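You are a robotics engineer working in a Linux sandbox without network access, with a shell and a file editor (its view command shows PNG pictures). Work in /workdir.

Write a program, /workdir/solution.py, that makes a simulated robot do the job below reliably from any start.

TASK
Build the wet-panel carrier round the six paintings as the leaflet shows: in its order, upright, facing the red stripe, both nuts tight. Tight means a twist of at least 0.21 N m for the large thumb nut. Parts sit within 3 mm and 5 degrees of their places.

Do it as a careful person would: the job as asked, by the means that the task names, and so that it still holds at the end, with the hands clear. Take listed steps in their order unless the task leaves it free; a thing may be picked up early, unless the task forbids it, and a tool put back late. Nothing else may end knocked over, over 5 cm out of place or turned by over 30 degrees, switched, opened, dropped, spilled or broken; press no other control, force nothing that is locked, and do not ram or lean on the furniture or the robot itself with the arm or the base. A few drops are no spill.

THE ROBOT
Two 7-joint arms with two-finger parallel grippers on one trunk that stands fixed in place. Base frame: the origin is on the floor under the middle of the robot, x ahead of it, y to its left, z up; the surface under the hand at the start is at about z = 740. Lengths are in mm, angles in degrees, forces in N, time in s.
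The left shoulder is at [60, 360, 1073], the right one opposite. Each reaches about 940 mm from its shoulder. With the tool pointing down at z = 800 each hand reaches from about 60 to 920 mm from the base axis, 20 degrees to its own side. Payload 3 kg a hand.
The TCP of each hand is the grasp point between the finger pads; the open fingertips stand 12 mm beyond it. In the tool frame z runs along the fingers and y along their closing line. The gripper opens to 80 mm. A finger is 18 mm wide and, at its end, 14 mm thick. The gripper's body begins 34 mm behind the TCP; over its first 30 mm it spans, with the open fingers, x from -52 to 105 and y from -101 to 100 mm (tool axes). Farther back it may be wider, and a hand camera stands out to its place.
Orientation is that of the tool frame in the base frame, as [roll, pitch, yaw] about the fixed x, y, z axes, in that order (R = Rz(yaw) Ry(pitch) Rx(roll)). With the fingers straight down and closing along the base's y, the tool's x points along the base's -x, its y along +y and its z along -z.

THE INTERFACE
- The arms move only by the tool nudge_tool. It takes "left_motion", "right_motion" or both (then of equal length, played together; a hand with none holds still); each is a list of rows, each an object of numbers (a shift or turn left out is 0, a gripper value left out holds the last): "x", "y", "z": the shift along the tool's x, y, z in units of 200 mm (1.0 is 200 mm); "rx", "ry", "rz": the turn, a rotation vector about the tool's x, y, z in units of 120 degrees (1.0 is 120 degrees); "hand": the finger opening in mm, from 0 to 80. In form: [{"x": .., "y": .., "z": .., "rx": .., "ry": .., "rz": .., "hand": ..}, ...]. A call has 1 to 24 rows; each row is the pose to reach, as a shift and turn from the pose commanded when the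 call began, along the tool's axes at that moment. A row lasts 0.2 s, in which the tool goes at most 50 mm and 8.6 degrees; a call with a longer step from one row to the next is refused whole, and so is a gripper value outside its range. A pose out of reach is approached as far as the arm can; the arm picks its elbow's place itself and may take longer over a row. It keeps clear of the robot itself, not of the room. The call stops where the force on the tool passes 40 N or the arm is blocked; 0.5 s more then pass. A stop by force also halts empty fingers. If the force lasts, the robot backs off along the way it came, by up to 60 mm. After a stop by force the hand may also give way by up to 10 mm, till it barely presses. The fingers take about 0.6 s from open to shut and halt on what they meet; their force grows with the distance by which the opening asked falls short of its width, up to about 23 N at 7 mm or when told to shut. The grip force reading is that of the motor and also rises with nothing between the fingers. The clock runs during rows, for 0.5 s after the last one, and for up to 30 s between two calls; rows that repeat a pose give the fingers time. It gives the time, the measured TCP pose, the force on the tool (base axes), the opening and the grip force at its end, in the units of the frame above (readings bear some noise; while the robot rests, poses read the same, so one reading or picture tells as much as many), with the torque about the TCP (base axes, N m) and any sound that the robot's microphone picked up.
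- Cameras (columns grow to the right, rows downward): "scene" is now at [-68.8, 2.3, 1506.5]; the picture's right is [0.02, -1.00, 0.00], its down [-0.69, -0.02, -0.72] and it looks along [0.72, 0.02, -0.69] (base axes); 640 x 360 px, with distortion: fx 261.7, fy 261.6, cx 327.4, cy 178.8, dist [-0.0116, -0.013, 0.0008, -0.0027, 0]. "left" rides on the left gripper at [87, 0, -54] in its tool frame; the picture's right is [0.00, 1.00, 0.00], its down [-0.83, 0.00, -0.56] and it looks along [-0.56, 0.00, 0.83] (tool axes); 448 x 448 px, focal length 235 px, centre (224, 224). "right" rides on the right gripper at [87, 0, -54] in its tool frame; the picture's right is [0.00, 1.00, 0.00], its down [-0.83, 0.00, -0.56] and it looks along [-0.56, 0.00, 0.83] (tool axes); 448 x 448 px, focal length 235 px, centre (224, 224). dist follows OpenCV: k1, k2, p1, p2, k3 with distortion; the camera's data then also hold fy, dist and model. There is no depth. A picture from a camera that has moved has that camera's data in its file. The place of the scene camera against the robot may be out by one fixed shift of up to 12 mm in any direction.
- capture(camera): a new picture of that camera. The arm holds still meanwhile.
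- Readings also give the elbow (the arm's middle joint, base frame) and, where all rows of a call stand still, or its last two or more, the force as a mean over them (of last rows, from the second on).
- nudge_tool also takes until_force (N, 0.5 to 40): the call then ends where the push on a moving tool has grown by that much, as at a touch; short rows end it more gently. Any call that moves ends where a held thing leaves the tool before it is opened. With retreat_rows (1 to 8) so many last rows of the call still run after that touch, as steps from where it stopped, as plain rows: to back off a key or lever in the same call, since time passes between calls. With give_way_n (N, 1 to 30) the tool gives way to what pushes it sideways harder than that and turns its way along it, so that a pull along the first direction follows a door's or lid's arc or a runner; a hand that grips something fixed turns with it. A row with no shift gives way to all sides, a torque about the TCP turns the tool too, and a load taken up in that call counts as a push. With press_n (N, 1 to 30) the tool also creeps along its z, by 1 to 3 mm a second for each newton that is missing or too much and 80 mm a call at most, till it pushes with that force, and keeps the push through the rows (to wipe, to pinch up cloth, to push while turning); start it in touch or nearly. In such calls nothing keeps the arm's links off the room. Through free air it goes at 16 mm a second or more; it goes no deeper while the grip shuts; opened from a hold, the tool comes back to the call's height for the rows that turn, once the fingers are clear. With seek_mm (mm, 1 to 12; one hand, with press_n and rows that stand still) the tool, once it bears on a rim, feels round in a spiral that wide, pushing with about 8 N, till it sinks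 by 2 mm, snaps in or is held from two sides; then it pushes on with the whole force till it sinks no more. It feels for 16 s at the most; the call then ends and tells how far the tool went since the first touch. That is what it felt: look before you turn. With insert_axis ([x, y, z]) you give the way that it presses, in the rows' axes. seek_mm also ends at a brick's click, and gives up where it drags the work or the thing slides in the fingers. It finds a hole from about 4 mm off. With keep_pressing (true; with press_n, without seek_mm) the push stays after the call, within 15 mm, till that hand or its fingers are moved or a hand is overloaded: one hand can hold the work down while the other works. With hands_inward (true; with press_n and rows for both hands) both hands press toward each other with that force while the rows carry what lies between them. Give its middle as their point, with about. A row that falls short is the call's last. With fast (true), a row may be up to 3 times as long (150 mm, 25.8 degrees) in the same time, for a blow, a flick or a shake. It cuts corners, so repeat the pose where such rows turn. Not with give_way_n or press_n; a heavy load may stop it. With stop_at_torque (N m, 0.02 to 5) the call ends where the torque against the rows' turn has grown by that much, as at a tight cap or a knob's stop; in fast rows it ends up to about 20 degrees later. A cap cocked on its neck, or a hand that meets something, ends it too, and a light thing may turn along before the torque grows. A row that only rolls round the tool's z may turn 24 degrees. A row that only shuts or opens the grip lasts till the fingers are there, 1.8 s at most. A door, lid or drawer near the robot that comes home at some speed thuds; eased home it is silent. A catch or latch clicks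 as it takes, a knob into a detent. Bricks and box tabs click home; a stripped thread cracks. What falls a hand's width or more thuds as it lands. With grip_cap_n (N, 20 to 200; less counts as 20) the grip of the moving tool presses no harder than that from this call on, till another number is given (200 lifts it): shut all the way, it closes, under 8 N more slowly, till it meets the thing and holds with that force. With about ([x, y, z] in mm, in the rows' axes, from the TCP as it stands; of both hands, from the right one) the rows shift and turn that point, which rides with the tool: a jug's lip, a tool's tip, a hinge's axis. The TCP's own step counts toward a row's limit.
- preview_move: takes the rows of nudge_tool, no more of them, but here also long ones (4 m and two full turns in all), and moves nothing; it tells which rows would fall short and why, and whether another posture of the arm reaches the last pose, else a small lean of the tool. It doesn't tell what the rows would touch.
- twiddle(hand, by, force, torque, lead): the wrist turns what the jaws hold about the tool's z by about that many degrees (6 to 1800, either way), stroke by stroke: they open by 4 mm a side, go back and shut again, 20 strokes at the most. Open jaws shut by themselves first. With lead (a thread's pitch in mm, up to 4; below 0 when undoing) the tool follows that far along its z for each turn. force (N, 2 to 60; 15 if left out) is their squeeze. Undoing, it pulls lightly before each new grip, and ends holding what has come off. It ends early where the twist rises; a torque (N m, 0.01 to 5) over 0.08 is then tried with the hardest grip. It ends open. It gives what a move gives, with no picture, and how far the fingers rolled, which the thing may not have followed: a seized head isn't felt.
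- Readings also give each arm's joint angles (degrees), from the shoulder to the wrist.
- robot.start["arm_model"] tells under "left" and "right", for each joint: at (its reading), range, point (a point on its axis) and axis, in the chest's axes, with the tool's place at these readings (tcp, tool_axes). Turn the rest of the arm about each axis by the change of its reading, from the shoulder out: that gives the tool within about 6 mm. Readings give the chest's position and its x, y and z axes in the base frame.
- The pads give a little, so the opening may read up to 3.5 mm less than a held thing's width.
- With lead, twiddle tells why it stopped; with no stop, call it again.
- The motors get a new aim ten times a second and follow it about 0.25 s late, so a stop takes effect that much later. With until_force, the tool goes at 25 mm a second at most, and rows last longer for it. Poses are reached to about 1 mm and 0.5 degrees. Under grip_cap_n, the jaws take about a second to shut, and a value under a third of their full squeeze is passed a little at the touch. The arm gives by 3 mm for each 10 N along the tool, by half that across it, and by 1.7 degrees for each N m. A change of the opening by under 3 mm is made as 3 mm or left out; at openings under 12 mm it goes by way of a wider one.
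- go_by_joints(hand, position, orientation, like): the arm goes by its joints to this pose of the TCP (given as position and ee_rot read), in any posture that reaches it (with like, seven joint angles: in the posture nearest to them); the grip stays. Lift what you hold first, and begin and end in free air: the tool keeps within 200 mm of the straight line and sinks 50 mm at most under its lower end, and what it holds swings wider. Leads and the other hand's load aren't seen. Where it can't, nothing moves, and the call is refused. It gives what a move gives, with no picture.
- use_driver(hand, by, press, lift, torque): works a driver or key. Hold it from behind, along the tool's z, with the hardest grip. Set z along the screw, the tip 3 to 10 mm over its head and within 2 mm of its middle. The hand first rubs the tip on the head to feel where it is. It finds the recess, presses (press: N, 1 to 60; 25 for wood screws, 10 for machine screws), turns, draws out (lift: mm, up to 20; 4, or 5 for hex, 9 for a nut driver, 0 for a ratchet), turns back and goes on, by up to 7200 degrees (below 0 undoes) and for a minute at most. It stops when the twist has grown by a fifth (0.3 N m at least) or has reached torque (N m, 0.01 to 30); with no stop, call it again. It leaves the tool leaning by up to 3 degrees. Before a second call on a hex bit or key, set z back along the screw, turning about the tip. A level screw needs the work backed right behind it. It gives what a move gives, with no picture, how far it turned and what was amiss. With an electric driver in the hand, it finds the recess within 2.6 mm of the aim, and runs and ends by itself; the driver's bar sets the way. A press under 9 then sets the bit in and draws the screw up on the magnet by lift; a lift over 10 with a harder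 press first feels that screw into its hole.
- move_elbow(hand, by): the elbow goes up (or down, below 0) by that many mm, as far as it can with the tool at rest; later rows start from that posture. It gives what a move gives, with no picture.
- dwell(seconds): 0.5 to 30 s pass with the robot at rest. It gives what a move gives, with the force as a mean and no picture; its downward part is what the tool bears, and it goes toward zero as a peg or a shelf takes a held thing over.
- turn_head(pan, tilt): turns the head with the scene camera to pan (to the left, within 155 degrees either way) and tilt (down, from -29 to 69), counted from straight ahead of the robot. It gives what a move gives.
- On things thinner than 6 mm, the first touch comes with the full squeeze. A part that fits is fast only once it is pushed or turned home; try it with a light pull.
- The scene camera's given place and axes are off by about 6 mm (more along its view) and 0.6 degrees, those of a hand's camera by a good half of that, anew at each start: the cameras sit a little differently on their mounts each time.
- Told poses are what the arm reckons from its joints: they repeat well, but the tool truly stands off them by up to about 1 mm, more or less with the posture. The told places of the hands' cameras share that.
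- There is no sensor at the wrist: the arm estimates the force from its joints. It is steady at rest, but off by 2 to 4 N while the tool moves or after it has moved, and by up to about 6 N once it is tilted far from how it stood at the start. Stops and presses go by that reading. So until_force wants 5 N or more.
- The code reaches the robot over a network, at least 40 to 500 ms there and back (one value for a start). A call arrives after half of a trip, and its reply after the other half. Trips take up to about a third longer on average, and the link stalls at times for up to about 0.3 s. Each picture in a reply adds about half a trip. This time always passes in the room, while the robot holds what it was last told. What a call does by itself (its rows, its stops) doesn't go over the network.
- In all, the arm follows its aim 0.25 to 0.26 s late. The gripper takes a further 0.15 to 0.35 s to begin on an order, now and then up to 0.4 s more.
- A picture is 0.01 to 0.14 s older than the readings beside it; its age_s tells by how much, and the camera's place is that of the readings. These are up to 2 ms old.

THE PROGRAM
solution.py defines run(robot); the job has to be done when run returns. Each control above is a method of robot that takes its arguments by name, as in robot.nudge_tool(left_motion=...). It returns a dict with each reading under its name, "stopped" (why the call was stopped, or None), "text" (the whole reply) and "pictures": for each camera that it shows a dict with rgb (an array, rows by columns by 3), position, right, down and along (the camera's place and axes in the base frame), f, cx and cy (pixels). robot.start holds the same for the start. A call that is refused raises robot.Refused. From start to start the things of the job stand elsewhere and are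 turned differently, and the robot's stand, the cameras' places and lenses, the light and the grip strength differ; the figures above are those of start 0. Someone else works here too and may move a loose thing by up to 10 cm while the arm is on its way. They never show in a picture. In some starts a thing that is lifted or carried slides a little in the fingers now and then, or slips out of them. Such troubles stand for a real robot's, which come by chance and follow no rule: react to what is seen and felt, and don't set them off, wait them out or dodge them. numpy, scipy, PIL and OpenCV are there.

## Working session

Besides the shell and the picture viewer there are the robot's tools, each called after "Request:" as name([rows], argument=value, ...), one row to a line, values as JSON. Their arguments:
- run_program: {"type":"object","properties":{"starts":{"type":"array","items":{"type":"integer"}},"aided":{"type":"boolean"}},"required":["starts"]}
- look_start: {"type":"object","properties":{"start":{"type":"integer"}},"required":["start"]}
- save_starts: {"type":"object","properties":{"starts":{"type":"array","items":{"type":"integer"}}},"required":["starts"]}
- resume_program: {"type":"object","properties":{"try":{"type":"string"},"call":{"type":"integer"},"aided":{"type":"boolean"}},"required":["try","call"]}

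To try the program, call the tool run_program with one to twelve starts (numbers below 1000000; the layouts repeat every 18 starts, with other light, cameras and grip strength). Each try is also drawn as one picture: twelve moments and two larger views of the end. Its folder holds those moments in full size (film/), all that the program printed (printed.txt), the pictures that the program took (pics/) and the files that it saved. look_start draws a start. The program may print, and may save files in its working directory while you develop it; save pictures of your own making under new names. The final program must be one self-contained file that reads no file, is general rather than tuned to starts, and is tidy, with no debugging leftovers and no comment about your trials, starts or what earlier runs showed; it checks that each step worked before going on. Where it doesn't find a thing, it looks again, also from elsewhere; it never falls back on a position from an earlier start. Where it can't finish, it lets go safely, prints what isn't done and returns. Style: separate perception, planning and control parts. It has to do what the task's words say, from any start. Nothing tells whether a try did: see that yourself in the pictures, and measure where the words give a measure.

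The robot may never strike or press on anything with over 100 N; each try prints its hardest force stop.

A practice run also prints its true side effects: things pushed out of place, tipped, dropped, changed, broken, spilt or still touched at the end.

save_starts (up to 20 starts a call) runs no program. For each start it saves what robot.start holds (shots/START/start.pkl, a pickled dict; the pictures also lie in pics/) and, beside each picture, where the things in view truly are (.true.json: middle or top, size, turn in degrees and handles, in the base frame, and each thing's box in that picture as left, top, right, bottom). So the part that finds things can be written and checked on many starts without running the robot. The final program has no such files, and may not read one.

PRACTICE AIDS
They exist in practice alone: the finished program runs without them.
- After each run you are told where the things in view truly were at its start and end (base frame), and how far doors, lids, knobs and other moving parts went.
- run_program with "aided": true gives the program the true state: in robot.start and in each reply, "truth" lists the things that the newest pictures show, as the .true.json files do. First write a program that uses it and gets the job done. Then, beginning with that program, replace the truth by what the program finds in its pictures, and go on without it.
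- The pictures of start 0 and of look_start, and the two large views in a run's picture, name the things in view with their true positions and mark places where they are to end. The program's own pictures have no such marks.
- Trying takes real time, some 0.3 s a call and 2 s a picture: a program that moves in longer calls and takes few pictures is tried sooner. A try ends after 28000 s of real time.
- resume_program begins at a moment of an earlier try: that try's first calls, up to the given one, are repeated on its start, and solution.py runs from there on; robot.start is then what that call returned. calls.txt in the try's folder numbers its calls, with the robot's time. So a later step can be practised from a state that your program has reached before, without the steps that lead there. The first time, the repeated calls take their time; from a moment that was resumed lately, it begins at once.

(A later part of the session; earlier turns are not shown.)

View /workdir/tmp/m1.png

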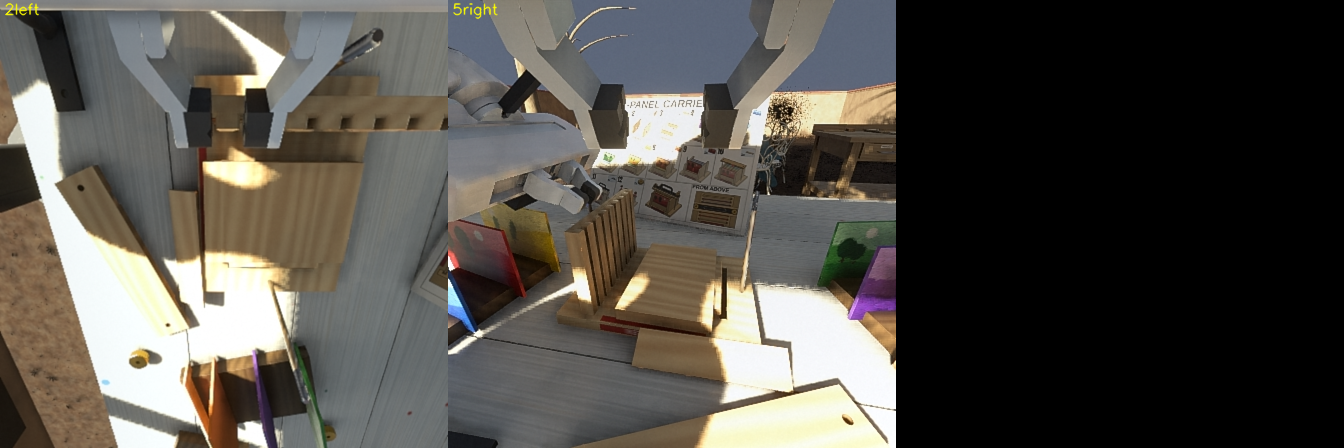

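```bash
cd /workdir; ls; ls dev src; wc -l src/*.py; cat src/a_model.py
```

```text
__pycache__
dev
pics
runs
shots
solution.py
src
start0
tmp
dev:
__pycache__
e1.py
e10.py
e11.py
e12.py
e13.py
e14.py
e15.py
e16.py
e17.py
e18.py
e2.py
e3.py
e4.py
e5.py
e6.py
e7.py
e8.py
e9.py
h.py
lg.sh
lib0.py
mk.sh
n.sh
ov.py
par.sh
sh.py
sheet.py
show.py
t1.py
t10.py
t11.py
t12.py
t13.py
t14.py
t15.py
t16.py
t17.py
t18.py
t19.py
t2.py
t20.py
t21.py
t22.py
t23.py
t24.py
t25.py
t26.py
t27.py
t3.py
t4.py
t5.py
t6.py
t7.py
t8.py
t9.py
truth.py
x.py
y.py

src:
a_model.py
b_vision.py
c_finding.py
d_geometry.py
e_planning.py
f_control.py
g_bench.py
h_job.py
   319 src/a_model.py
   264 src/b_vision.py
   325 src/c_finding.py
   231 src/d_geometry.py
   377 src/e_planning.py
   148 src/f_control.py
   154 src/g_bench.py
   419 src/h_job.py
  2237 total
"""Builds the wet-panel carrier round its six paintings, as the leaflet shows.

Parts of the program:
  models      the shapes of the parts and of the hand
  perception  finds the parts in pictures and fits their poses to the edges seen
  planning    reach, clearance and the choice of grips and of the place to work at
  control     arm and gripper moves
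  the job     the leaflet's steps, each one checked before the next begins

Lengths are in mm and angles in degrees, unless a name or a comment says otherwise.
"""
import copy
import itertools
from collections import namedtuple

import cv2
import numpy as np
from scipy.ndimage import gaussian_filter1d, map_coordinates
from scipy.optimize import linear_sum_assignment
from scipy.spatial import cKDTree
from scipy.spatial.transform import Rotation

# =====================================================================================
# Models
# =====================================================================================

X, Y, Z = np.eye(3)
HANDS = ("left", "right")
TABLE = 740.0


def unit(v):
    return v / np.linalg.norm(v, axis=-1, keepdims=True)


def wrap(angle, period=360.0):
    return (angle + period / 2) % period - period / 2


def frame(x=0.0, y=0.0, z=0.0, yaw=0.0, pitch=0.0, roll=0.0):
    angles = np.radians([yaw, pitch, roll])
    (cy, cp, cr), (sy, sp, sr) = np.cos(angles).tolist(), np.sin(angles).tolist()
    return np.array([[cy * cp, cy * sp * sr - sy * cr, cy * sp * cr + sy * sr, x],
                     [sy * cp, sy * sp * sr + cy * cr, sy * sp * cr - cy * sr, y],
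                     [-sp, cp * sr, cp * cr, z], [0, 0, 0, 1]])


def from_twist(twist):
    """Pose from a shift and a rotation vector (degrees)."""
    pose = np.eye(4)
    pose[:3, :3] = Rotation.from_rotvec(twist[3:], degrees=True).as_matrix()
    pose[:3, 3] = twist[:3]
    return pose


def to_twist(pose):
    return np.r_[pose[:3, 3], Rotation.from_matrix(pose[:3, :3]).as_rotvec(degrees=True)]


def inverse(pose):
    back = np.eye(4)
    back[:3, :3] = pose[:3, :3].T
    back[:3, 3] = -pose[:3, :3].T @ pose[:3, 3]
    return back


def apply(pose, points):
    return np.asarray(points, float) @ pose[:3, :3].T + pose[:3, 3]


def yaw_of(pose):
    return np.degrees(np.arctan2(pose[1, 0], pose[0, 0]))


def tilt_of(pose):
    """Angle between a part's own upward axis and the vertical."""
    return np.degrees(np.arccos(np.clip(pose[2, 2], -1, 1)))


def upright(pose):
    return frame(*pose[:3, 3], yaw_of(pose))


def raised(pose, height):
    return frame(z=height) @ pose


class Shape:
    """A part as solid boxes, which hide things, and short pieces of edge, which show in pictures.

    A piece has a middle, a direction, a length, the way to its darker side if that is
    known, and a radius if it is the axis of a round bar, of which the outline shows.
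    """

    PIECE = 11.0

    def __init__(self):
        self.boxes = np.zeros((0, 2, 3))
        self.pieces = np.zeros((0, 11))
        self.outer = None

    def solid(self, low, high):
        self.boxes = np.concatenate([self.boxes, [np.sort([low, high], axis=0)]])
        return self

    def edge(self, start, end, dark=(0, 0, 0), radius=0.0):
        start, end = np.array(start, float), np.array(end, float)
        length = np.linalg.norm(end - start)
        count = int(np.ceil(length / self.PIECE))
        rows = [np.r_[start + (end - start) * (i + 0.5) / count, (end - start) / length, length / count, dark, radius]
                for i in range(count)]
        self.pieces = np.vstack([self.pieces, rows])
        return self

    def outline(self, corners, dark_inside=False):
        corners = np.array(corners, float)
        for start, end in zip(corners, np.roll(corners, -1, axis=0)):
            self.edge(start, end, unit(corners.mean(0) - (start + end) / 2) * dark_inside)
        return self

    def rectangle(self, x0, x1, y0, y1, z, dark_inside=False):
        return self.outline([(x0, y0, z), (x1, y0, z), (x1, y1, z), (x0, y1, z)], dark_inside)

    def circle(self, x, y, z, radius, count, dark_inside=False):
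        angles = np.arange(count) * 2 * np.pi / count
        reach = radius * (1 + 1 / np.cos(np.pi / count)) / 2
        return self.outline([(x + reach * np.cos(a), y + reach * np.sin(a), z) for a in angles], dark_inside)

    def block(self, x0, x1, y0, y1, z0, z1):
        self.solid((x0, y0, z0), (x1, y1, z1))
        self.rectangle(x0, x1, y0, y1, z0).rectangle(x0, x1, y0, y1, z1)
        for x, y in itertools.product((x0, x1), (y0, y1)):
            self.edge((x, y, z0), (x, y, z1))
        return self

    def round_bar(self, start, end, radius):
        return self.edge(start, end, radius=radius).edge(start, end, radius=-radius)

    def within(self, *boxes):
        """Sets the boxes that a hand has to keep clear of, where they differ from the solid ones."""
        self.outer = np.array(boxes, float)
        return self

    @property
    def hull(self):
        return self.boxes if self.outer is None else self.outer

    @property
    def bounds(self):
        return self.boxes[:, 0].min(0), self.boxes[:, 1].max(0)


# Each part has its origin in the middle of the face that it stands on. The floor's stripe and the
# painted side of a panel look along -y, the grooves of a wall along +x.
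FLOOR_TOP = 15.0
ROD_X, ROD_TOP = 101.0, 153.0
WALL_X = 77.6
WALL_HEIGHT, TENON = 108.0, 9.0
GROOVE_Y = 63.0 - 18.0 * np.arange(8)
GROOVE_WIDTH, GROOVE_MOUTH, GROOVE_DEPTH = 4.9, 6.2, 6.0
PAINTING_HEIGHT, GUARD_HEIGHT = 100.0, 36.0
BAR_HEIGHT, BAR_PAD, PLATE_HEIGHT, HANDLE_HEIGHT, NUT_HEIGHT = 12.0, 4.0, 5.0, 55.0, 14.0
GRIP_RADIUS, GRIP_HEIGHT = 6.2, 46.5
BAR_SEAT, HANDLE_SEAT, NUT_SEAT, THREAD_START = 119.0, 131.0, 136.0, 143.0
STAND_HEIGHT = 16.0
SLOT_Y, SLOT_FLOOR = (-80.0, -40.0, 20.0, 80.0), 5.0


def floor_shape():
    shape = Shape().block(-116, 116, -83, 83, 0, FLOOR_TOP)
    for side in (-1, 1):
        shape.rectangle(side * WALL_X - 4.35, side * WALL_X + 4.35, -50.3, 50.3, FLOOR_TOP, dark_inside=True)
        shape.solid((side * ROD_X - 2.1, -2.1, FLOOR_TOP), (side * ROD_X + 2.1, 2.1, ROD_TOP))
        shape.round_bar((side * ROD_X, 0, FLOOR_TOP), (side * ROD_X, 0, ROD_TOP - 2), 3.0)
    shape.edge((-60, -74, FLOOR_TOP), (60, -74, FLOOR_TOP), dark=-Y)
    return shape.within(shape.boxes[0], *[((x - 3, -3, 0), (x + 3, 3, ROD_TOP)) for x in (-ROD_X, ROD_X)])


def wall_shape():
    root = 8 - GROOVE_DEPTH
    shape = Shape().solid((-8, -76, 0), (root, 76, WALL_HEIGHT)).block(-4, 4, -50, 50, -TENON, 0)
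    limits = np.r_[-76, np.sort(np.r_[GROOVE_Y - GROOVE_WIDTH / 2, GROOVE_Y + GROOVE_WIDTH / 2]), 76]
    for z in (0, WALL_HEIGHT):
        shape.edge((-8, -76, z), (-8, 76, z)).edge((-8, -76, z), (8, -76, z)).edge((-8, 76, z), (8, 76, z))
    for y in (-76, 76):
        shape.edge((-8, y, 0), (-8, y, WALL_HEIGHT))
    for y0, y1 in limits.reshape(-1, 2):
        shape.solid((root, y0, 0), (8, y1, WALL_HEIGHT))
        shape.edge((8, y0, 0), (8, y1, 0)).edge((8, y0, WALL_HEIGHT), (8, y1, WALL_HEIGHT))
        for y, outward in ((y0, -Y), (y1, Y)):
            shape.edge((8, y, 0), (8, y, WALL_HEIGHT))
            if abs(y) < 76:
                lip = y - outward[1] * (GROOVE_MOUTH - GROOVE_WIDTH) / 2
                shape.edge((root, lip, WALL_HEIGHT), (8, lip, WALL_HEIGHT), dark=outward)
    for y in GROOVE_Y:
        shape.edge((root, y - GROOVE_WIDTH / 2, WALL_HEIGHT), (root, y + GROOVE_WIDTH / 2, WALL_HEIGHT), dark=X)
    return shape.within(((-8, -76, 0), (8, 76, WALL_HEIGHT)), ((-4, -50, -TENON), (4, 50, 0)))


def bar_shape():
    shape = Shape().block(-116, 116, -24, 24, BAR_PAD, BAR_HEIGHT).solid((-60, -18, 0), (60, 18, BAR_PAD))
    for side in (-1, 1):
        shape.circle(side * ROD_X, 0, BAR_HEIGHT, 3.8, 8)
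    return shape


def handle_shape():
    shape = Shape().block(-116, 116, -13, 13, 0, PLATE_HEIGHT)
    axis = GRIP_HEIGHT
    shape.round_bar((-34, 0, axis), (34, 0, axis), GRIP_RADIUS).solid((-50, -4.9, axis - 4.9), (50, 4.9, axis + 4.9))
    for side in (-1, 1):
        shape.circle(side * ROD_X, 0, PLATE_HEIGHT, 3.8, 8)
        shape.solid((side * 44, -6, PLATE_HEIGHT), (side * 57, 6, axis))
    return shape.within(shape.boxes[0], ((-57, -7, 0), (57, 7, HANDLE_HEIGHT)))


def nut_shape():
    shape = Shape().solid((-12.8, -5.3, 0), (12.8, 5.3, NUT_HEIGHT)).solid((-5.3, -12.8, 0), (5.3, 12.8, NUT_HEIGHT))
    shape.solid((-9.8, -9.8, 0), (9.8, 9.8, NUT_HEIGHT))
    shape.circle(0, 0, NUT_HEIGHT, 3.0, 8, dark_inside=True).circle(0, 0, NUT_HEIGHT, 13.8, 16).circle(0, 0, 4, 13.8, 16)
    return shape.round_bar((0, 0, 5), (0, 0, NUT_HEIGHT - 1), 14.0).within(((-14, -14, 0), (14, 14, NUT_HEIGHT)))


def leaflet_shape():
    sheet, shape = frame(0, -97, 0, roll=-30), Shape()
    for x0, x1, low, high in ((-210, 210, 8, 305), (93, 190, 18, 85)):
        shape.outline(apply(sheet, [(x0, 0, low), (x1, 0, low), (x1, 0, high), (x0, 0, high)]))
    for height in (100, 188):
        shape.edge(*apply(sheet, [(-200, 0, height), (200, 0, height)]))
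    steps = apply(sheet, np.linspace(0, 310, 9)[:, None] * Z)
    for lower, upper in zip(steps, steps[1:]):
        shape.solid((-208, upper[1] + 2, lower[2]), (208, 97, upper[2] - 6))
    return shape.within(*[((-214, lower[1], lower[2]), (214, 97, upper[2])) for lower, upper in zip(steps, steps[1:])])


SHAPES = {
    "leaflet": leaflet_shape(),
    "floor": floor_shape(),
    "wall": wall_shape(),
    "guard": Shape().block(-75, 75, -2, 2, 0, GUARD_HEIGHT),
    "painting": Shape().block(-75, 75, -2, 2, 0, PAINTING_HEIGHT),
    "bar": bar_shape(),
    "handle": handle_shape(),
    "nut": nut_shape(),
    "stand": Shape().block(-22, 22, -65, 65, 0, STAND_HEIGHT),
    "rack": Shape().block(-60, 60, -95, 95, 0, 20),
}

# The hand camera in the tool frame: picture's right, picture's down, line of sight, place.
CAMERA_MOUNT = np.array([[0, -0.8274, -0.5616, 86.6], [1, 0, 0, 0], [0, -0.5616, 0.8274, -53.6], [0, 0, 0, 1]])


def finger_boxes(gap):
    """The two fingers in the tool frame: pads, sloping shanks and roots."""
    boxes = []
    for side in (-1, 1):
        for half, inner, outer, top, bottom in ((9.2, 0, 14.5, -8, 12), (10, 4, 21, -16, -6), (11, 8, 28, -25, -14), (13, 8, 38, -46, -23)):
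            boxes.append(np.sort([(-half, side * (gap / 2 + inner), top), (half, side * (gap / 2 + outer), bottom)], 0))
    return np.array(boxes)


# Palm (lower and upper), wrist, camera and the camera's strut.
PALM_BOXES = np.array([[(-21, -102, -60), (21, 102, -34)], [(-28, -102, -104), (28, 102, -60)],
                       [(-48, -66, -215), (48, 66, -104)], [(74, -16, -86), (113, 16, -46)],
                       [(25, -8, -102), (90, 8, -62)]], float)


class Posed:
    """Something whose pose can be fitted by twists about its own axes, or about its parent's if it is held."""

    held = False

    def shift(self, twist):
        self.pose = from_twist(twist) @ self.pose if self.held else self.pose @ from_twist(twist)

    def shift_since(self, pose):
        return to_twist(self.pose @ inverse(pose) if self.held else inverse(pose) @ self.pose)


class Part(Posed):
    """A thing on the table: its pose counts from its parent, which is another part, a hand's name or None."""

    def __init__(self, kind, pose, parent=None, name=None):
        self.kind, self.shape, self.pose, self.parent = kind, SHAPES[kind], pose, parent
        self.name = name or kind

    def __deepcopy__(self, memo):
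        return Part(self.kind, self.pose, copy.deepcopy(self.parent, memo), self.name)

    def world(self, tools=None):
        """Pose in the base frame; tools gives the poses of the hands by name."""
        if self.parent is None:
            return self.pose
        if isinstance(self.parent, Part):
            return self.parent.world(tools) @ self.pose
        return tools[self.parent] @ self.pose

    def attach(self, parent, tools=None):
        """Let the part ride with another parent from now on, where it is."""
        pose = self.world(tools)
        self.parent, self.pose = parent, np.eye(4)
        self.pose = inverse(self.world(tools)) @ pose

    @property
    def held(self):
        return self.parent in HANDS

    @property
    def holder(self):
        """The name of the hand that carries the part, or None."""
        return self.parent.holder if isinstance(self.parent, Part) else self.parent

    @property
    def base(self):
        """The part that stands on the table and bears this one."""
        return self.parent.base if isinstance(self.parent, Part) else self

    def rides_on(self, other):
        return self is other or (isinstance(self.parent, Part) and self.parent.rides_on(other))
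```

```bash
cd /workdir; cat src/h_job.py
```

```text
# =====================================================================================
# The job
# =====================================================================================

class Job:
    """Works through the leaflet. After any trouble it puts down what it holds, looks round and plans anew."""

    ATTEMPTS = 10

    def __init__(self, robot):
        self.arms = Arms(robot)
        self.bench = Bench(self.arms)
        self.homes, self.tight = {}, set()
        self.origin = self.gripped = None

    @property
    def parts(self):
        return self.bench.parts

    def run(self):
        for hand in HANDS:
            self.arms.move(hand, raised(self.arms.tools[hand], max(1080 - self.arms.tools[hand][2, 3], 0)), PARK[hand])
        failed_looks = 0
        for _ in range(self.ATTEMPTS):
            try:
                failed_looks += 1
                self.bench.survey()
                failed_looks = 0
                self.prepare()
                self.assemble()
                self.fasten()
                break
            except (Trouble, self.arms.robot.Refused) as trouble:
                print("Trouble:", trouble)
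                note("trouble", trouble)  #dbg
                self.withdraw()
                if failed_looks > 1:
                    break
        for hand in HANDS:
            self.bench.park(hand)

    def undone(self):
        if not self.parts:
            return ["all steps"]
        return [left[0].name for left, _ in open_steps(self.parts)] + ["tightening the nuts"] * (len(self.tight) < 2)

    # ---- taking and letting go

    def reach(self, hand, pose, gap=None):
        self.bench.park(other(hand))
        self.arms.travel(self.bench.room(hand), pose, gap)

    def close_on(self, hand, part, grip, kind):
        """Comes over a part, looks, and shuts the fingers on it. grip is the tool's pose in the part's frame."""
        arms, handling = self.arms, HANDLING[kind]
        self.reach(hand, part.world() @ grip @ frame(z=-60), handling.opening)
        self.bench.check_loose(self.bench.sight(hand, part))
        goal = upright(part.world()) @ grip
        if self.bench.room(hand, part).spare(goal, handling.opening) < 0:
            raise Trouble(f"there is no room to take the {part.name}")
        arms.move(hand, goal @ frame(z=-24), step=20.0)
        if arms.feel(hand, goal, 9.0) and np.linalg.norm(arms.tools[hand][:3, 3] - goal[:3, 3]) > 2:
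            raise Trouble(f"the fingers met something at the {part.name}")
        arms.grip(hand, 0)
        if not self.holds(hand, kind):
            raise Trouble(f"the fingers missed the {part.name}")
        part.pose = upright(part.pose)

    def holds(self, hand, kind):
        width = HANDLING[kind].width
        return max(width - 4, 1.2) < self.arms.gaps[hand] < width + 3

    def take(self, choice):
        hand, part, arms = choice.hand, choice.part, self.arms
        self.close_on(hand, part, choice.grip.pose, part.kind)
        self.origin = (part.parent, part.pose)
        self.hold(hand, part, choice.grip.pose)
        if arms.feel(hand, raised(arms.aims[hand], HANDLING[part.kind].lift), 14.0):
            raise Trouble(f"the {part.name} doesn't come free")

    def hold(self, hand, part, grip):
        part.parent, part.pose = hand, inverse(grip)
        self.gripped = part.pose

    def refit(self, hand, part, base=None):
        """Looks at the held part and, if given, at what lies under it. Returns the part's shift since the last look."""
        if not self.holds(hand, part.kind):
            raise Trouble(f"the {part.name} has slipped out")
        before = part.pose
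        views = self.bench.fit_held(hand, part, self.gripped)
        self.gripped = part.pose
        if base is self.bench.floor:
            self.bench.check_floor(views)
        if base is not None:
            self.bench.fit_over(views, part, base)
        return part.shift_since(before)

    def let_go(self, hand, part, parent, pose):
        """Opens the fingers on a part that now belongs at a pose on its parent, and draws the hand out."""
        arms = self.arms
        arms.grip(hand, HANDLING[part.kind].release)
        part.parent, part.pose = parent, pose
        if parent is self.bench.floor:
            arms.move(hand, raised(arms.aims[hand], max(TABLE + 175 - arms.aims[hand][2, 3], 40)), step=15.0)
        else:
            arms.move(hand, arms.aims[hand] @ frame(z=-60), step=15.0)

    def set_down(self, hand, part, parent, pose):
        """Puts the held part on the table, or back in its holder."""
        def goal(height):
            return raised(pose if parent is None else parent.world() @ pose, height) @ inverse(part.pose)

        lift = HANDLING[part.kind].lift
        self.reach(hand, goal(lift + 12))
        self.refit(hand, part, parent)
        self.arms.move(hand, goal(lift), step=10.0)
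        self.arms.press_down(hand, lift + 0.5, step=3.0)
        self.let_go(hand, part, parent, pose)

    def withdraw(self):
        """After trouble: frees the hands, puts back what they hold and lifts them clear."""
        arms = self.arms
        for hand in HANDS:
            for part in [part for part in self.parts if part.parent == hand]:
                if self.holds(hand, part.kind):
                    try:
                        self.lift_clear(hand)
                        self.set_down(hand, part, *self.origin)
                    except (Trouble, arms.robot.Refused) as trouble:
                        print("Trouble:", trouble)
                        if part.held and self.holds(hand, part.kind):
                            arms.feel(hand, raised(arms.aims[hand], TABLE - arms.aims[hand][2, 3]), 8.0)
                part.parent, part.pose = self.origin
            arms.grip(hand, min(arms.gaps[hand] + 10, 80))
            self.lift_clear(hand)

    def lift_clear(self, hand):
        """Raises a hand straight up till it and its load are clear of everything."""
        room, start = self.bench.room(hand), self.arms.aims[hand]
        height = next((height for height in range(0, 200, 10) if room.spare(raised(start, height)) > 15), 200)
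        if height:
            self.arms.feel(hand, raised(start, height), 20.0, 8.0)

    # ---- bringing things within reach

    def prepare(self):
        for rack in of_kind(self.parts, "rack"):
            self.homes.setdefault(rack, rack.pose)
        for _ in range(4):
            if next(open_steps(self.parts), None) is None:
                return
            chores = preparation(self.parts, self.bench.area)
            note("plan", chores)  #dbg
            if chores is None:
                raise Trouble("no way is found to bring all parts within reach")
            if not chores:
                return
            for part, goal in chores:
                {"floor": self.drag_floor, "rack": self.drag_rack}.get(part.kind, self.put_aside)(part, goal)
            if feasible(self.parts):
                return

    def put_aside(self, part, spot):
        choice = choose(self.parts, part, [spot, spot @ frame(yaw=180)])
        if choice.hand is None:
            raise Trouble(f"the {part.name} can't be put aside")
        self.take(choice)
        self.set_down(choice.hand, part, None, choice.seat)
        self.bench.sight(choice.hand, part)

    def drag_floor(self, floor, site):
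        """Draws the floor to its site by its rods, stroke by stroke."""
        arms = self.arms
        for _ in range(12):
            stroke = next_stroke(self.parts, floor.pose, site)
            if stroke is None or site_miss(floor.pose, site).max() < 7:
                return
            hand = stroke.hand
            self.close_on(hand, floor, stroke.grip, "floor")
            start = arms.aims[hand]
            arms.follow(hand, [raised(start, 1.5), frame(*stroke.shift) @ raised(start, 1.5)], step=5.0, until_force=20.0)
            moved = (arms.tools[hand][:3, 3] - start[:3, 3]) * [1, 1, 0]
            floor.pose = drawn(floor.pose, stroke.side, moved)[-1]
            arms.move(hand, frame(*moved) @ start)
            arms.grip(hand, HANDLING["floor"].release)
            arms.move(hand, arms.aims[hand] @ frame(z=-60), step=20.0)
            self.bench.sight(hand, floor, 10.0, 5.0)

    def drag_rack(self, rack, goal):
        """Draws a rack along its length by one of its paintings."""
        arms = self.arms
        shift = rack.pose[:3, 1] * ((goal[:3, 3] - rack.pose[:3, 3]) @ rack.pose[:3, 1])
        choice = min((choose(self.parts, part, [frame(*shift) @ part.world()], moved=rack)
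                      for part in of_kind(self.parts, "painting") if part.parent is rack), key=lambda choice: choice.cost)
        if choice.hand is None:
            raise Trouble("a rack can't be drawn nearer")
        hand = choice.hand
        self.close_on(hand, choice.part, choice.grip.pose, "painting")
        start = arms.aims[hand]
        arms.follow(hand, [frame(*shift) @ start], step=4.0, until_force=20.0)
        rack.pose = frame(*(arms.tools[hand][:3, 3] - start[:3, 3]) * [1, 1, 0]) @ rack.pose
        arms.grip(hand, HANDLING["painting"].opening)
        arms.move(hand, arms.aims[hand] @ frame(z=-60), step=20.0)
        self.bench.sight(hand, choice.part, 9.0, 5.0)

    def return_rack(self, rack):
        """Pushes a rack back to where it stood, by its last painting."""
        home, left = self.homes[rack], [part for part in self.parts if part.parent is rack]
        if len(left) == 1 and abs((home[:3, 3] - rack.pose[:3, 3]) @ rack.pose[:3, 1]) > 15:
            way_back = Solids(footprints(self.parts, rack, [home]))
            if way_back.gap_to(Solids.of_parts([part for part in self.parts if not part.rides_on(rack)])) > 5:
                self.drag_rack(rack, home)

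    # ---- the leaflet's steps

    def assemble(self):
        seating = {"wall": self.seat_wall, "guard": self.seat_guard, "painting": self.seat_painting,
                   "bar": self.seat_on_rods, "handle": self.seat_on_rods, "nut": self.start_nut}
        while True:
            left, places = next(open_steps(self.parts), ([], []))
            if not left:
                return
            if left[0].kind == "painting":
                self.return_rack(left[0].parent)
            choice = next_choice(self.parts, left, places)
            note("choice", choice, self)  #dbg
            if choice.hand is None:
                raise Trouble(f"the {choice.part.name} is out of reach")
            self.take(choice)
            seating[choice.part.kind](choice.hand, choice.part, choice.seat, choice.grip)

    def over_seat(self, part, seat, height, aside=0.0):
        return self.bench.floor.pose @ frame(0, aside, height) @ seat @ inverse(part.pose)

    def height_over(self, part, seat):
        return part.world(self.arms.tools)[2, 3] - TABLE - seat[2, 3]

    def lower_onto(self, hand, part, seat, height, point, tolerance):
        """Lowers a part from a height onto its seat, with a fresh look before each try."""
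        for _ in range(4):
            self.arms.move(hand, self.over_seat(part, seat, height + 3), step=10.0)
            self.refit(hand, part, self.bench.floor)
            self.arms.settle(hand, self.over_seat(part, seat, height), apply(part.pose, point), tolerance, 5)
            left = self.arms.press_down(hand, self.height_over(part, seat) + 0.5, 7.0, 2.0)
            shift = self.refit(hand, part, self.bench.floor)
            note("lowered", part, left, shift, self.height_over(part, seat), tilt_of(part.world(self.arms.tools)))  #dbg
            if self.height_over(part, seat) < 2.5 and tilt_of(part.world(self.arms.tools)) < 2.5:
                return
            self.arms.move(hand, raised(self.arms.aims[hand], height + 6 - self.height_over(part, seat)), step=5.0)
        raise Trouble(f"the {part.name} doesn't go in")

    def confirm(self, hand, part, seat):
        """Checks that a part that was let go sits on its seat."""
        miss = self.bench.seat_miss(hand, part, seat)
        note("confirm", part, miss, self)  #dbg

    def seat_wall(self, hand, wall, seat, grip):
        self.reach(hand, self.over_seat(wall, seat, 40))
        self.refit(hand, wall, self.bench.floor)
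        self.lower_onto(hand, wall, seat, TENON + 2, (0, 0, -TENON), 0.5)
        self.let_go(hand, wall, self.bench.floor, seat)
        self.confirm(hand, wall, seat)

    def seat_guard(self, hand, guard, seat, grip):
        """A guard can be had only by its corner, so it is stood on the walls first and taken again by its middle."""
        arms, bench = self.arms, self.bench
        rest = perch(seat)
        self.reach(hand, self.over_seat(guard, rest, 18))
        self.refit(hand, guard, bench.floor)
        arms.move(hand, self.over_seat(guard, rest, 7), step=10.0)
        self.refit(hand, guard, bench.floor)
        arms.move(hand, self.over_seat(guard, rest, 4))
        arms.feel(hand, self.over_seat(guard, rest, -1), 6.0, 1.5)
        arms.grip(hand, 13)
        arms.move(hand, bench.floor.pose @ rest @ upright_grip(grip), step=15.0, turn=4.0)
        arms.grip(hand, 0)
        self.hold(hand, guard, upright_grip(grip))
        arms.move(hand, raised(arms.aims[hand], 8), step=10.0)
        self.refit(hand, guard, bench.floor)
        self.slide_in(hand, guard, seat)

    def seat_painting(self, hand, painting, seat, grip):
        self.reach(hand, self.over_seat(painting, seat, WALL_HEIGHT + 20))
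        self.refit(hand, painting, self.bench.floor)
        self.slide_in(hand, painting, seat)

    def slide_in(self, hand, panel, seat):
        """Dips a panel into its grooves, the corner under the camera first, and lowers it as far as the fingers fit."""
        arms, bench = self.arms, self.bench
        near = np.sign(apply(inverse(panel.pose), CAMERA_MOUNT[:3, 3])[0])

        def goal(height, shift=0.0, tilt=0.0):
            corner = frame(near * (75 + shift), 0, height, pitch=near * tilt)
            return bench.mouth(seat) @ corner @ frame(-near * 75) @ inverse(panel.pose)

        for _ in range(5):
            arms.move(hand, goal(5, -2.3, 3.5), step=12.0)
            self.refit(hand, panel, bench.floor)
            arms.settle(hand, goal(2.5, -2.3, 3.5), apply(panel.pose, (near * 75, 0, 0)), 0.35, 5)
            free = not arms.feel(hand, raised(arms.aims[hand], -8), 7.0, 1.5)
            free = free and arms.follow(hand, [goal(-5.5, 1.2, 3.5), goal(-5.5, 1.2), goal(-9)], step=1.5, turn=0.7, until_force=7.0)
            shift = self.refit(hand, panel, bench.floor)
            note("dipped", panel, free, shift)  #dbg
            if free and abs(shift[4]) < 1.2 and abs(shift[2]) < 2.5:
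                break
            arms.move(hand, raised(arms.aims[hand], 18), step=6.0)
        else:
            raise Trouble(f"the {panel.name} doesn't enter its grooves")
        room, release = bench.room(hand, panel), HANDLING[panel.kind].release
        depth = next((depth for depth in range(int(WALL_HEIGHT), 50, -1) if room.spare(goal(-depth), release) > 2.5), 50)
        for _ in range(3):
            if not arms.feel(hand, goal(-depth), 8.0):
                break
        note("slid", panel, depth, self.height_over(panel, seat))  #dbg
        if self.height_over(panel, seat) > WALL_HEIGHT - depth + 5:
            raise Trouble(f"the {panel.name} sticks in its grooves")
        self.let_go(hand, panel, bench.floor, seat)
        self.confirm(hand, panel, seat)

    def seat_on_rods(self, hand, part, seat, grip):
        above = ROD_TOP - seat[2, 3]
        beside = max((45, -45), key=lambda aside: reach_left(hand, self.over_seat(part, seat, above + 20, aside)))
        self.reach(hand, self.over_seat(part, seat, above + 20, beside))
        self.refit(hand, part, self.bench.floor)
        self.lower_onto(hand, part, seat, above + (2.5 if part.kind == "handle" else 1.0), (0, 0, 0), 0.4)
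        self.let_go(hand, part, self.bench.floor, seat)
        self.confirm(hand, part, seat)

    def start_nut(self, hand, nut, seat, grip):
        """Sets a nut on its rod, down to where the thread takes it."""
        arms, floor = self.arms, self.bench.floor
        start = raised(seat, THREAD_START - NUT_SEAT)
        above = ROD_TOP - THREAD_START
        self.reach(hand, self.over_seat(nut, start, above + 25))
        for _ in range(3):
            arms.move(hand, self.over_seat(nut, start, above + 14), step=10.0)
            self.refit(hand, nut, floor)
            arms.settle(hand, self.over_seat(nut, start, above + 2.5), apply(nut.pose, (0, 0, 0)), 0.35, 5)
            arms.press_down(hand, self.height_over(nut, start) + 0.5, 6.0, 1.5)
            if self.height_over(nut, start) > 3:
                arms.seek(hand)
            note("nut", self.height_over(nut, start))  #dbg
            if self.height_over(nut, start) < 3:
                return self.let_go(hand, nut, floor, start)
            arms.move(hand, raised(arms.aims[hand], 8), step=5.0)
        raise Trouble("a nut doesn't go on its rod")

    def fasten(self):
        """Runs both nuts down before either is tightened, so that the bar comes down level."""
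        nuts = of_kind(self.parts, "nut")
        for nut in nuts + nuts[:1]:
            self.run_down(nut, NUT_SEAT + (2.2 if nut is nuts[0] and nut.pose[2, 3] > NUT_SEAT + 4 else 1.2))
        for nut in nuts + nuts[:1]:
            self.tighten(nut)

    def come_to(self, nut, height):
        """Brings the open hand round a nut, with its TCP at a height over the nut's foot.

        Returns the hand, and its pose as a function of a turn about the rod.
        """
        arms, bench = self.arms, self.bench
        side = np.sign(nut.pose[0, 3])
        _, hand, yaw = turning_choice(self.parts, side)
        if np.linalg.norm((arms.tools[hand] - nut.world())[:2, 3]) > 10:
            self.reach(hand, bench.floor.pose @ tool_pose(side * ROD_X, 0, NUT_SEAT + 60, yaw), 40)
        arms.move(hand, bench.floor.pose @ tool_pose(side * ROD_X, 0, NUT_SEAT + 45, yaw), step=15.0, gap=40)
        bench.fit_nut(hand, nut)

        def pose(turn):
            return bench.floor.pose @ tool_pose(side * ROD_X, 0, nut.pose[2, 3] + height, yaw + turn)

        arms.move(hand, pose(0), step=10.0)
        return hand, pose

    def run_down(self, nut, height):
        for _ in range(6):
            before = nut.pose[2, 3]
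            if before < height + 0.3:
                return
            hand, _ = self.come_to(nut, 20)
            stopped = self.arms.twiddle(hand, float(np.clip((nut.pose[2, 3] - height) * 360, 90, 900)))
            self.arms.move(hand, raised(self.arms.aims[hand], 22), step=15.0)
            self.bench.fit_nut(hand, nut)
            if nut.pose[2, 3] < NUT_SEAT + 2.5 and (stopped or before - nut.pose[2, 3] < 0.3):
                return
        raise Trouble("a nut doesn't run down")

    def tighten(self, nut):
        """Turns a nut with the hardest grip till the pads have slid over its knurls in several strokes."""
        arms, slips = self.arms, 0
        hand, pose = self.come_to(nut, 15)
        for stroke in range(16):
            if stroke % 4 == 3:
                hand, pose = self.come_to(nut, 15)
            arms.move(hand, pose(SWING), turn=8.0)
            gaps = [arms.grip(hand, 0)]
            for turn in (20, 3, -11, -30, -SWING):
                arms.follow(hand, [pose(turn)], turn=4.0)
                gaps.append(arms.gaps[hand])
            note("stroke", gaps, arms.reply[hand + "_moment"], nut, self)  #dbg
            arms.grip(hand, 38)
            slips += np.ptp(gaps) > 0.55
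            if slips >= (2 if nut in self.tight else 3):
                arms.move(hand, pose(0), raised(pose(0), 45), turn=8.0)
                self.tight.add(nut)
                return
        raise Trouble("a nut doesn't get tight")


def run(robot):
    job = Job(robot)
    try:
        job.run()
    except (Trouble, robot.Refused) as trouble:
        print("Trouble:", trouble)
    undone = job.undone()
    print("Not done: " + ", ".join(undone) if undone else "The carrier is built and both nuts are tight.")
```

```bash
cd /workdir; cat src/g_bench.py src/f_control.py
```

```text
# =====================================================================================
# Perception: keeping track while the hands work
# =====================================================================================

class Bench:
    """What is known of the things on the table, and the looks that keep it true."""

    # Poses of the left hand to look over the table from: x, y, z, yaw and lean. The right hand's mirror them.
    TOURS = (((470, 480, 1080, 0, -15), (700, 540, 1080, -60, -15), (720, 270, 1080, -80, -15),
              (470, 140, 1080, -20, -15), (640, 140, 1080, 70, -15), (600, 230, 1110, -15, 15)),
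             ((560, 600, 1060, -45, -10), (760, 420, 1060, -130, -15), (560, 300, 1060, 0, -25),
              (740, 120, 1060, -40, -30), (480, 200, 1060, -75, -15), (620, 330, 1060, 90, -15)))
    # How far the six values of a pose may be off: for a part in its holder, in the fingers, and on the floor.
    PLAY = {"wall": (0.3, 0.5, 0, 0, 0, 0.3), "guard": (3, 0.4, 0, 1.5, 0, 0.4), "painting": (3, 0.4, 0, 1.5, 0, 0.4)}
    HELD = {"wall": (2, 0.4, 2, 0.7, 2, 0.6), "guard": (2, 0.2, 2, 0.5, 2, 0.5), "painting": (2, 0.2, 2, 0.5, 2, 0.5),
            "bar": (1, 0.3, 1, 0.5, 1, 0.3), "handle": (1, 0.3, 1, 0.5, 1, 0.3), "nut": (0.3, 0.1, 0.5, 0.1, 1, 0)}
    SEATED_WALL = (0.4, 0.3, 0.1, 0.1, 0.3, 0.1)

    def __init__(self, arms):
        self.arms, self.parts, self.area = arms, [], None

    @property
    def floor(self):
        return floor_of(self.parts)

    def room(self, hand, *without):
        return Room(hand, [part for part in self.parts if part not in without], self.arms.tools, self.arms.gaps)

    def park(self, hand):
        if np.abs(self.arms.tools[hand] - PARK[hand]).max() > 3:
            self.arms.travel(self.room(hand), PARK[hand])

    def tour(self, poses):
        views = []
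        for hand in HANDS:
            self.park(other(hand))
            for x, y, z, yaw, lean in poses:
                self.arms.travel(self.room(hand), tool_pose(x, y * SIDE[hand], z, yaw * SIDE[hand], lean), 80)
                views.append(self.arms.picture(hand))
        return views

    def survey(self):
        """Looks over the whole table, and once more from elsewhere if something isn't found."""
        views = []
        for poses in self.TOURS:
            views += self.tour(poses)
            if self.parts:
                missing = [part.name for part in follow_up(views, self.parts)]
            else:
                parts, missing = first_scene(views)
                if not missing:
                    self.parts, self.area = parts, bounding_area([part for part in parts if part.kind != "leaflet"])
            note("survey", missing, self)  #dbg
            if not missing:
                return
        raise Trouble("can't make out the " + ", ".join(missing))

    def sight(self, hand, part, shift=6.0, turn=3.0):
        """Fits a part from just above it. Trouble if it, or a loose thing in view, isn't where it was."""
        views, base = [self.arms.picture(hand)], part.base
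        before = base.pose, part.pose
        search(views, self.parts, base, sliding(base, shift, turn), (1, 1, 1, 1, 1, 0.6))
        freedoms = {base: sliding(base)}
        if part is not base:
            search(views, self.parts, part, np.multiply(self.PLAY[part.kind], (2, 0, 0, 2.7, 0, 0)), (0.7, 1, 1, 0.4, 1, 1))
            freedoms[part] = self.PLAY[part.kind]
        refine(views, self.parts, freedoms)
        note("sight", part, before, views, self)  #dbg
        if support(views, self.parts, part)[0] < 0.35:
            base.pose, part.pose = before
            raise Trouble(f"the {part.name} isn't where it was")
        return views

    def check_loose(self, views):
        """Trouble if a small part that the views should show well has gone."""
        for part in loose(self.parts):
            pose = part.pose
            if support(views, self.parts, part)[1] > 10:
                search(views, self.parts, part, sliding(part, 5, 2), (1, 1, 1, 1, 1, 1))
                share, part.pose = support(views, self.parts, part)[0], pose
                note("loose", part, share)  #dbg
                if share < 0.2:
                    raise Trouble(f"the {part.name} has been moved")

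    def fit_held(self, hand, part, gripped):
        """Fits a part in the fingers, where it was gripped or has slid to since. Returns the views."""
        views, answers = [self.arms.picture(hand)], []
        for slid in (False, True):
            part.pose = gripped
            if slid:
                search(views, self.parts, part, (12, 0, 14, 0, 12, 0), (1.5, 1, 1.5, 1, 0.8, 1))
            start = part.pose
            refine(views, self.parts, {part: self.HELD[part.kind]}, tolerances=(2.5, 1.5, 1.0))
            answers.append((support(views, self.parts, part)[0] - 0.12 * slid, start))
        share, part.pose = max(answers, key=lambda answer: answer[0])
        note("held", part, gripped, answers)  #dbg
        if share < 0.2:
            raise Trouble(f"the {part.name} doesn't show in the fingers")
        return views

    def fit_over(self, views, part, base):
        """Fits a held part together with the thing that it is to go on, so that the camera's errors cancel."""
        freedoms = {part: self.HELD[part.kind], base: sliding(base, 1.5, 0.7), views[0]: VIEW_SLACK}
        freedoms.update({wall: self.SEATED_WALL for wall in of_kind(self.parts, "wall") if wall.parent is base})
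        before = part.pose, base.pose  #dbg
        refine(views, self.parts, freedoms, tolerances=(2.5, 1.5, 1.0, 0.7))
        note("over", part, base, before, views, self)  #dbg

    def check_floor(self, views, shift=5.0, turn=2.0):
        """Finds the floor in a hand's views. Trouble if it isn't near where it was."""
        floor, pose = self.floor, self.floor.pose
        search(views, self.parts, floor, sliding(floor, shift, turn), (0.8, 0.8, 1, 1, 1, 0.4))
        refine(views, self.parts, {floor: sliding(floor, 2, 1)})
        shares, amounts = np.transpose([support(views, self.parts, part) for part in self.parts if part.rides_on(floor)])
        note("floor", floor, pose, shares, amounts)  #dbg
        if shares @ amounts < 0.35 * amounts.sum():
            floor.pose = pose
            raise Trouble("the floor isn't where it was")

    def seat_miss(self, hand, part, seat):
        """How far above its seat a part stands that has been let go, in mm at its higher end; infinite if not there."""
        views = [self.arms.picture(hand)]
        self.check_floor(views, 2.5, 1.0)
        answers = []
        for height in (0, 10, 30):
            part.pose = raised(seat, height)
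            if height:
                search(views, self.parts, part, (1.2, 0, 10, 0, 4, 0), (0.6, 1, 1, 1, 1, 1))
            refine(views, self.parts, {part: (0.5, 0.4, 1.5, 0.3, 0.8, 0.3 * (part.kind != "nut"))}, tolerances=(1.5, 1.0))
            answers.append((support(views, self.parts, part)[0] - 0.1 * (height > 0), part.pose))
        share, pose = max(answers, key=lambda answer: answer[0])
        note("seat", part, seat, answers)  #dbg
        part.pose = seat
        ends = apply(pose, box_corners(np.array(part.shape.bounds) * [1, 1, 0]))
        return ends[:, 2].max() - seat[2, 3] if share > 0.3 else np.inf

    def fit_nut(self, hand, nut):
        """Finds the floor again, which turning drags a little, and how high a nut stands on its rod."""
        views = [self.arms.picture(hand)]
        self.check_floor(views)
        search(views, self.parts, nut, (0, 0, 4, 0, 0, 0), (1, 1, 0.4, 1, 1, 1))
        refine(views, self.parts, {nut: (0, 0, 2, 0, 0, 0), self.floor: sliding(self.floor, 1, 0.5)})
        note("nutfit", nut, views, self)  #dbg
        if support(views, self.parts, nut)[0] < 0.3:
            raise Trouble("a nut isn't on its rod")

    def mouth(self, seat):
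        """A panel's pose with its lower edge in the mouths of its grooves, as the two walls really stand."""
        walls = [wall for wall in of_kind(self.parts, "wall") if wall.parent is self.floor]
        ends = [apply(wall.pose, (8 - GROOVE_DEPTH, seat[1, 3] * np.sign(wall.pose[0, 0]), WALL_HEIGHT)) for wall in walls]
        line = (ends[1] - ends[0]) * np.sign((ends[1] - ends[0])[0] * seat[0, 0])
        return self.floor.pose @ frame(*np.mean(ends, 0), np.degrees(np.arctan2(line[1], line[0])))


# =====================================================================================
# Control
# =====================================================================================

class Trouble(Exception):
    """A step didn't go as planned."""


class Arms:
    """Moves the two hands and keeps their latest readings."""

    ROWS = 22

    def __init__(self, robot):
        self.robot = robot
        self.cameras = {name: Camera(name) for name in HANDS}
        chest = np.eye(4)
        chest[:3, :3], chest[:3, 3] = np.transpose(robot.start["chest axes"]), robot.start["chest position"]
        self.linkages = {hand: Linkage(robot.start["arm_model"][hand], chest) for hand in HANDS}
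        self.aims = {}
        self._read(robot.start)

    def _read(self, reply):
        self.reply, self.stopped = reply, bool(reply.get("stopped"))
        self.tools = {hand: frame(*reply[hand + "_position"], *reply[hand + "_ee_rot"][::-1]) for hand in HANDS}
        self.gaps = {hand: reply[hand + "_finger_gap"] for hand in HANDS}
        self.angles = {hand: np.array(reply[hand + "_joint angles"], float) for hand in HANDS}
        self.forces = {hand: np.array(reply[hand + "_contact_force"], float) for hand in HANDS}
        for hand, tool in self.tools.items():
            miss = to_twist(inverse(self.aims.get(hand, tool)) @ tool)
            if hand not in self.aims or np.linalg.norm(miss[:3]) > 3 or np.linalg.norm(miss[3:]) > 1:
                self.aims[hand] = tool

    def _nudge(self, hand, poses, gap=None, **options):
        rows = []
        for pose in poses:
            values = to_twist(inverse(self.aims[hand]) @ pose) / [200, 200, 200, 120, 120, 120]
            rows.append(dict(zip(("x", "y", "z", "rx", "ry", "rz"), map(float, values))))
            if gap is not None:
                rows[-1]["hand"] = float(gap)
        reply = self.robot.nudge_tool(**{hand + "_motion": rows}, **options)
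        start, self.aims[hand] = self.aims[hand], poses[-1]
        self._read(reply)
        if self.stopped or "press_n" in options:
            self.aims[hand] = self.tools[hand]
        if self.stopped and "until_force" in options:
            line = poses[-1][:3, 3] - start[:3, 3]
            share = (self.tools[hand][:3, 3] - start[:3, 3]) @ line / max(line @ line, 1e-6)
            self.aims[hand] = blend(hand, start, poses[-1], np.clip(share, 0, 1))

    def follow(self, hand, poses, step=45.0, turn=7.5, gap=None, **options):
        """Takes the tool through the poses. False if a stop ended the move."""
        rows = way(hand, [self.aims[hand]] + list(poses), step, turn)
        for first in range(0, len(rows), self.ROWS):
            if first and self.aims[hand] is not rows[first - 1]:
                raise Trouble(f"the {hand} hand fell short")
            self._nudge(hand, rows[first:first + self.ROWS], gap, **options)
            if self.stopped:
                return False
        return True

    def move(self, hand, *poses, **options):
        """A move through free air, which has to arrive."""
        if not self.follow(hand, poses, **options):
            raise Trouble(f"the {hand} hand was stopped on its way")
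        if np.linalg.norm(self.tools[hand][:3, 3] - poses[-1][:3, 3]) > 6:
            raise Trouble(f"the {hand} hand fell short")

    def swing(self, hand, pose, posture):
        """A move by the joints. False if the robot refuses it."""
        angles = Rotation.from_matrix(pose[:3, :3]).as_euler("xyz", degrees=True)
        try:
            reply = self.robot.go_by_joints(hand=hand, position=pose[:3, 3].tolist(), orientation=angles.tolist(),
                                            like=posture.tolist())
        except self.robot.Refused:
            return False
        self.aims[hand] = pose
        self._read(reply)
        if self.stopped:
            raise Trouble(f"the {hand} hand was stopped on its way")
        return True

    def travel(self, room, goal, gap=None):
        """Takes a hand to a pose anywhere in its reach."""
        hand = room.hand
        if np.abs(to_twist(inverse(self.aims[hand]) @ goal) / [8, 8, 8, 1, 1, 1]).max() < 12:
            if room.clear(way(hand, [self.aims[hand], goal], 15.0, 10.0), min(room.spare(goal) - 2, 15)):
                return self.move(hand, goal, gap=gap)
        for first, last, posture in room.routes(self.aims[hand], goal, self.linkages[hand], self.angles[hand]):
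            if np.abs(first - self.aims[hand]).max() > 2:
                self.move(hand, first)
            if posture is None:
                self.move(hand, last)
            if posture is None or self.swing(hand, last, posture):
                return self.move(hand, goal, gap=gap)
        raise Trouble(f"the {hand} hand has no clear way")

    def feel(self, hand, pose, force=6.0, step=4.0):
        """Moves gently toward a pose. True if the tool met something first."""
        return not self.follow(hand, [pose], step=step, turn=2.0, until_force=force)

    def settle(self, hand, pose, point=(0, 0, 0), tolerance=0.25, tries=8):
        """Brings a point of the tool over its goal. The joints land in small steps, so the aim is varied till one fits."""
        aim = pose
        for attempt in range(tries):
            self.move(hand, raised(aim, 1.2 * (attempt % 2)), step=15.0, turn=3.0)
            miss = (apply(self.tools[hand], point) - apply(pose, point)) * [1, 1, 0]
            if np.linalg.norm(miss) < tolerance:
                break
            aim = frame(*(-0.6 * miss)) @ aim
        self.aims[hand] = self.tools[hand]

    def press_down(self, hand, depth, force=8.0, step=1.5):
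        """Lowers the tool by a depth, and follows where a chamfer leads it aside. Returns the depth left to go."""
        bottom = self.tools[hand][2, 3] - depth
        for _ in range(5):
            before = self.tools[hand][2, 3]
            if not self.feel(hand, raised(self.aims[hand], bottom - self.aims[hand][2, 3]), force, step):
                break
            if before - self.tools[hand][2, 3] < 0.7:
                break
            aside = (self.tools[hand][:3, 3] - self.aims[hand][:3, 3]) * [1, 1, 0]
            self.follow(hand, [frame(*aside) @ self.aims[hand]])
        return self.tools[hand][2, 3] - bottom

    def seek(self, hand):
        """Feels round for a hole while pressing lightly."""
        self._nudge(hand, [self.aims[hand]] * 3, press_n=6.0, seek_mm=5.0)

    def twiddle(self, hand, angle):
        """Screws what lies between the fingers down by an angle. True if the twist rose first."""
        self._read(self.robot.twiddle(hand=hand, by=angle, force=10.0, lead=1.0))
        self.aims[hand] = self.tools[hand]
        return self.stopped

    def grip(self, hand, gap):
        self._nudge(hand, [self.aims[hand]], gap)
        return self.gaps[hand]

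    def rest(self, seconds=0.5):
        self._read(self.robot.dwell(seconds=seconds))

    def picture(self, name):
        self.rest()
        picture = self.robot.capture(camera=name)["pictures"][name]
        return View(self.cameras[name], picture, self.tools, self.gaps)
```

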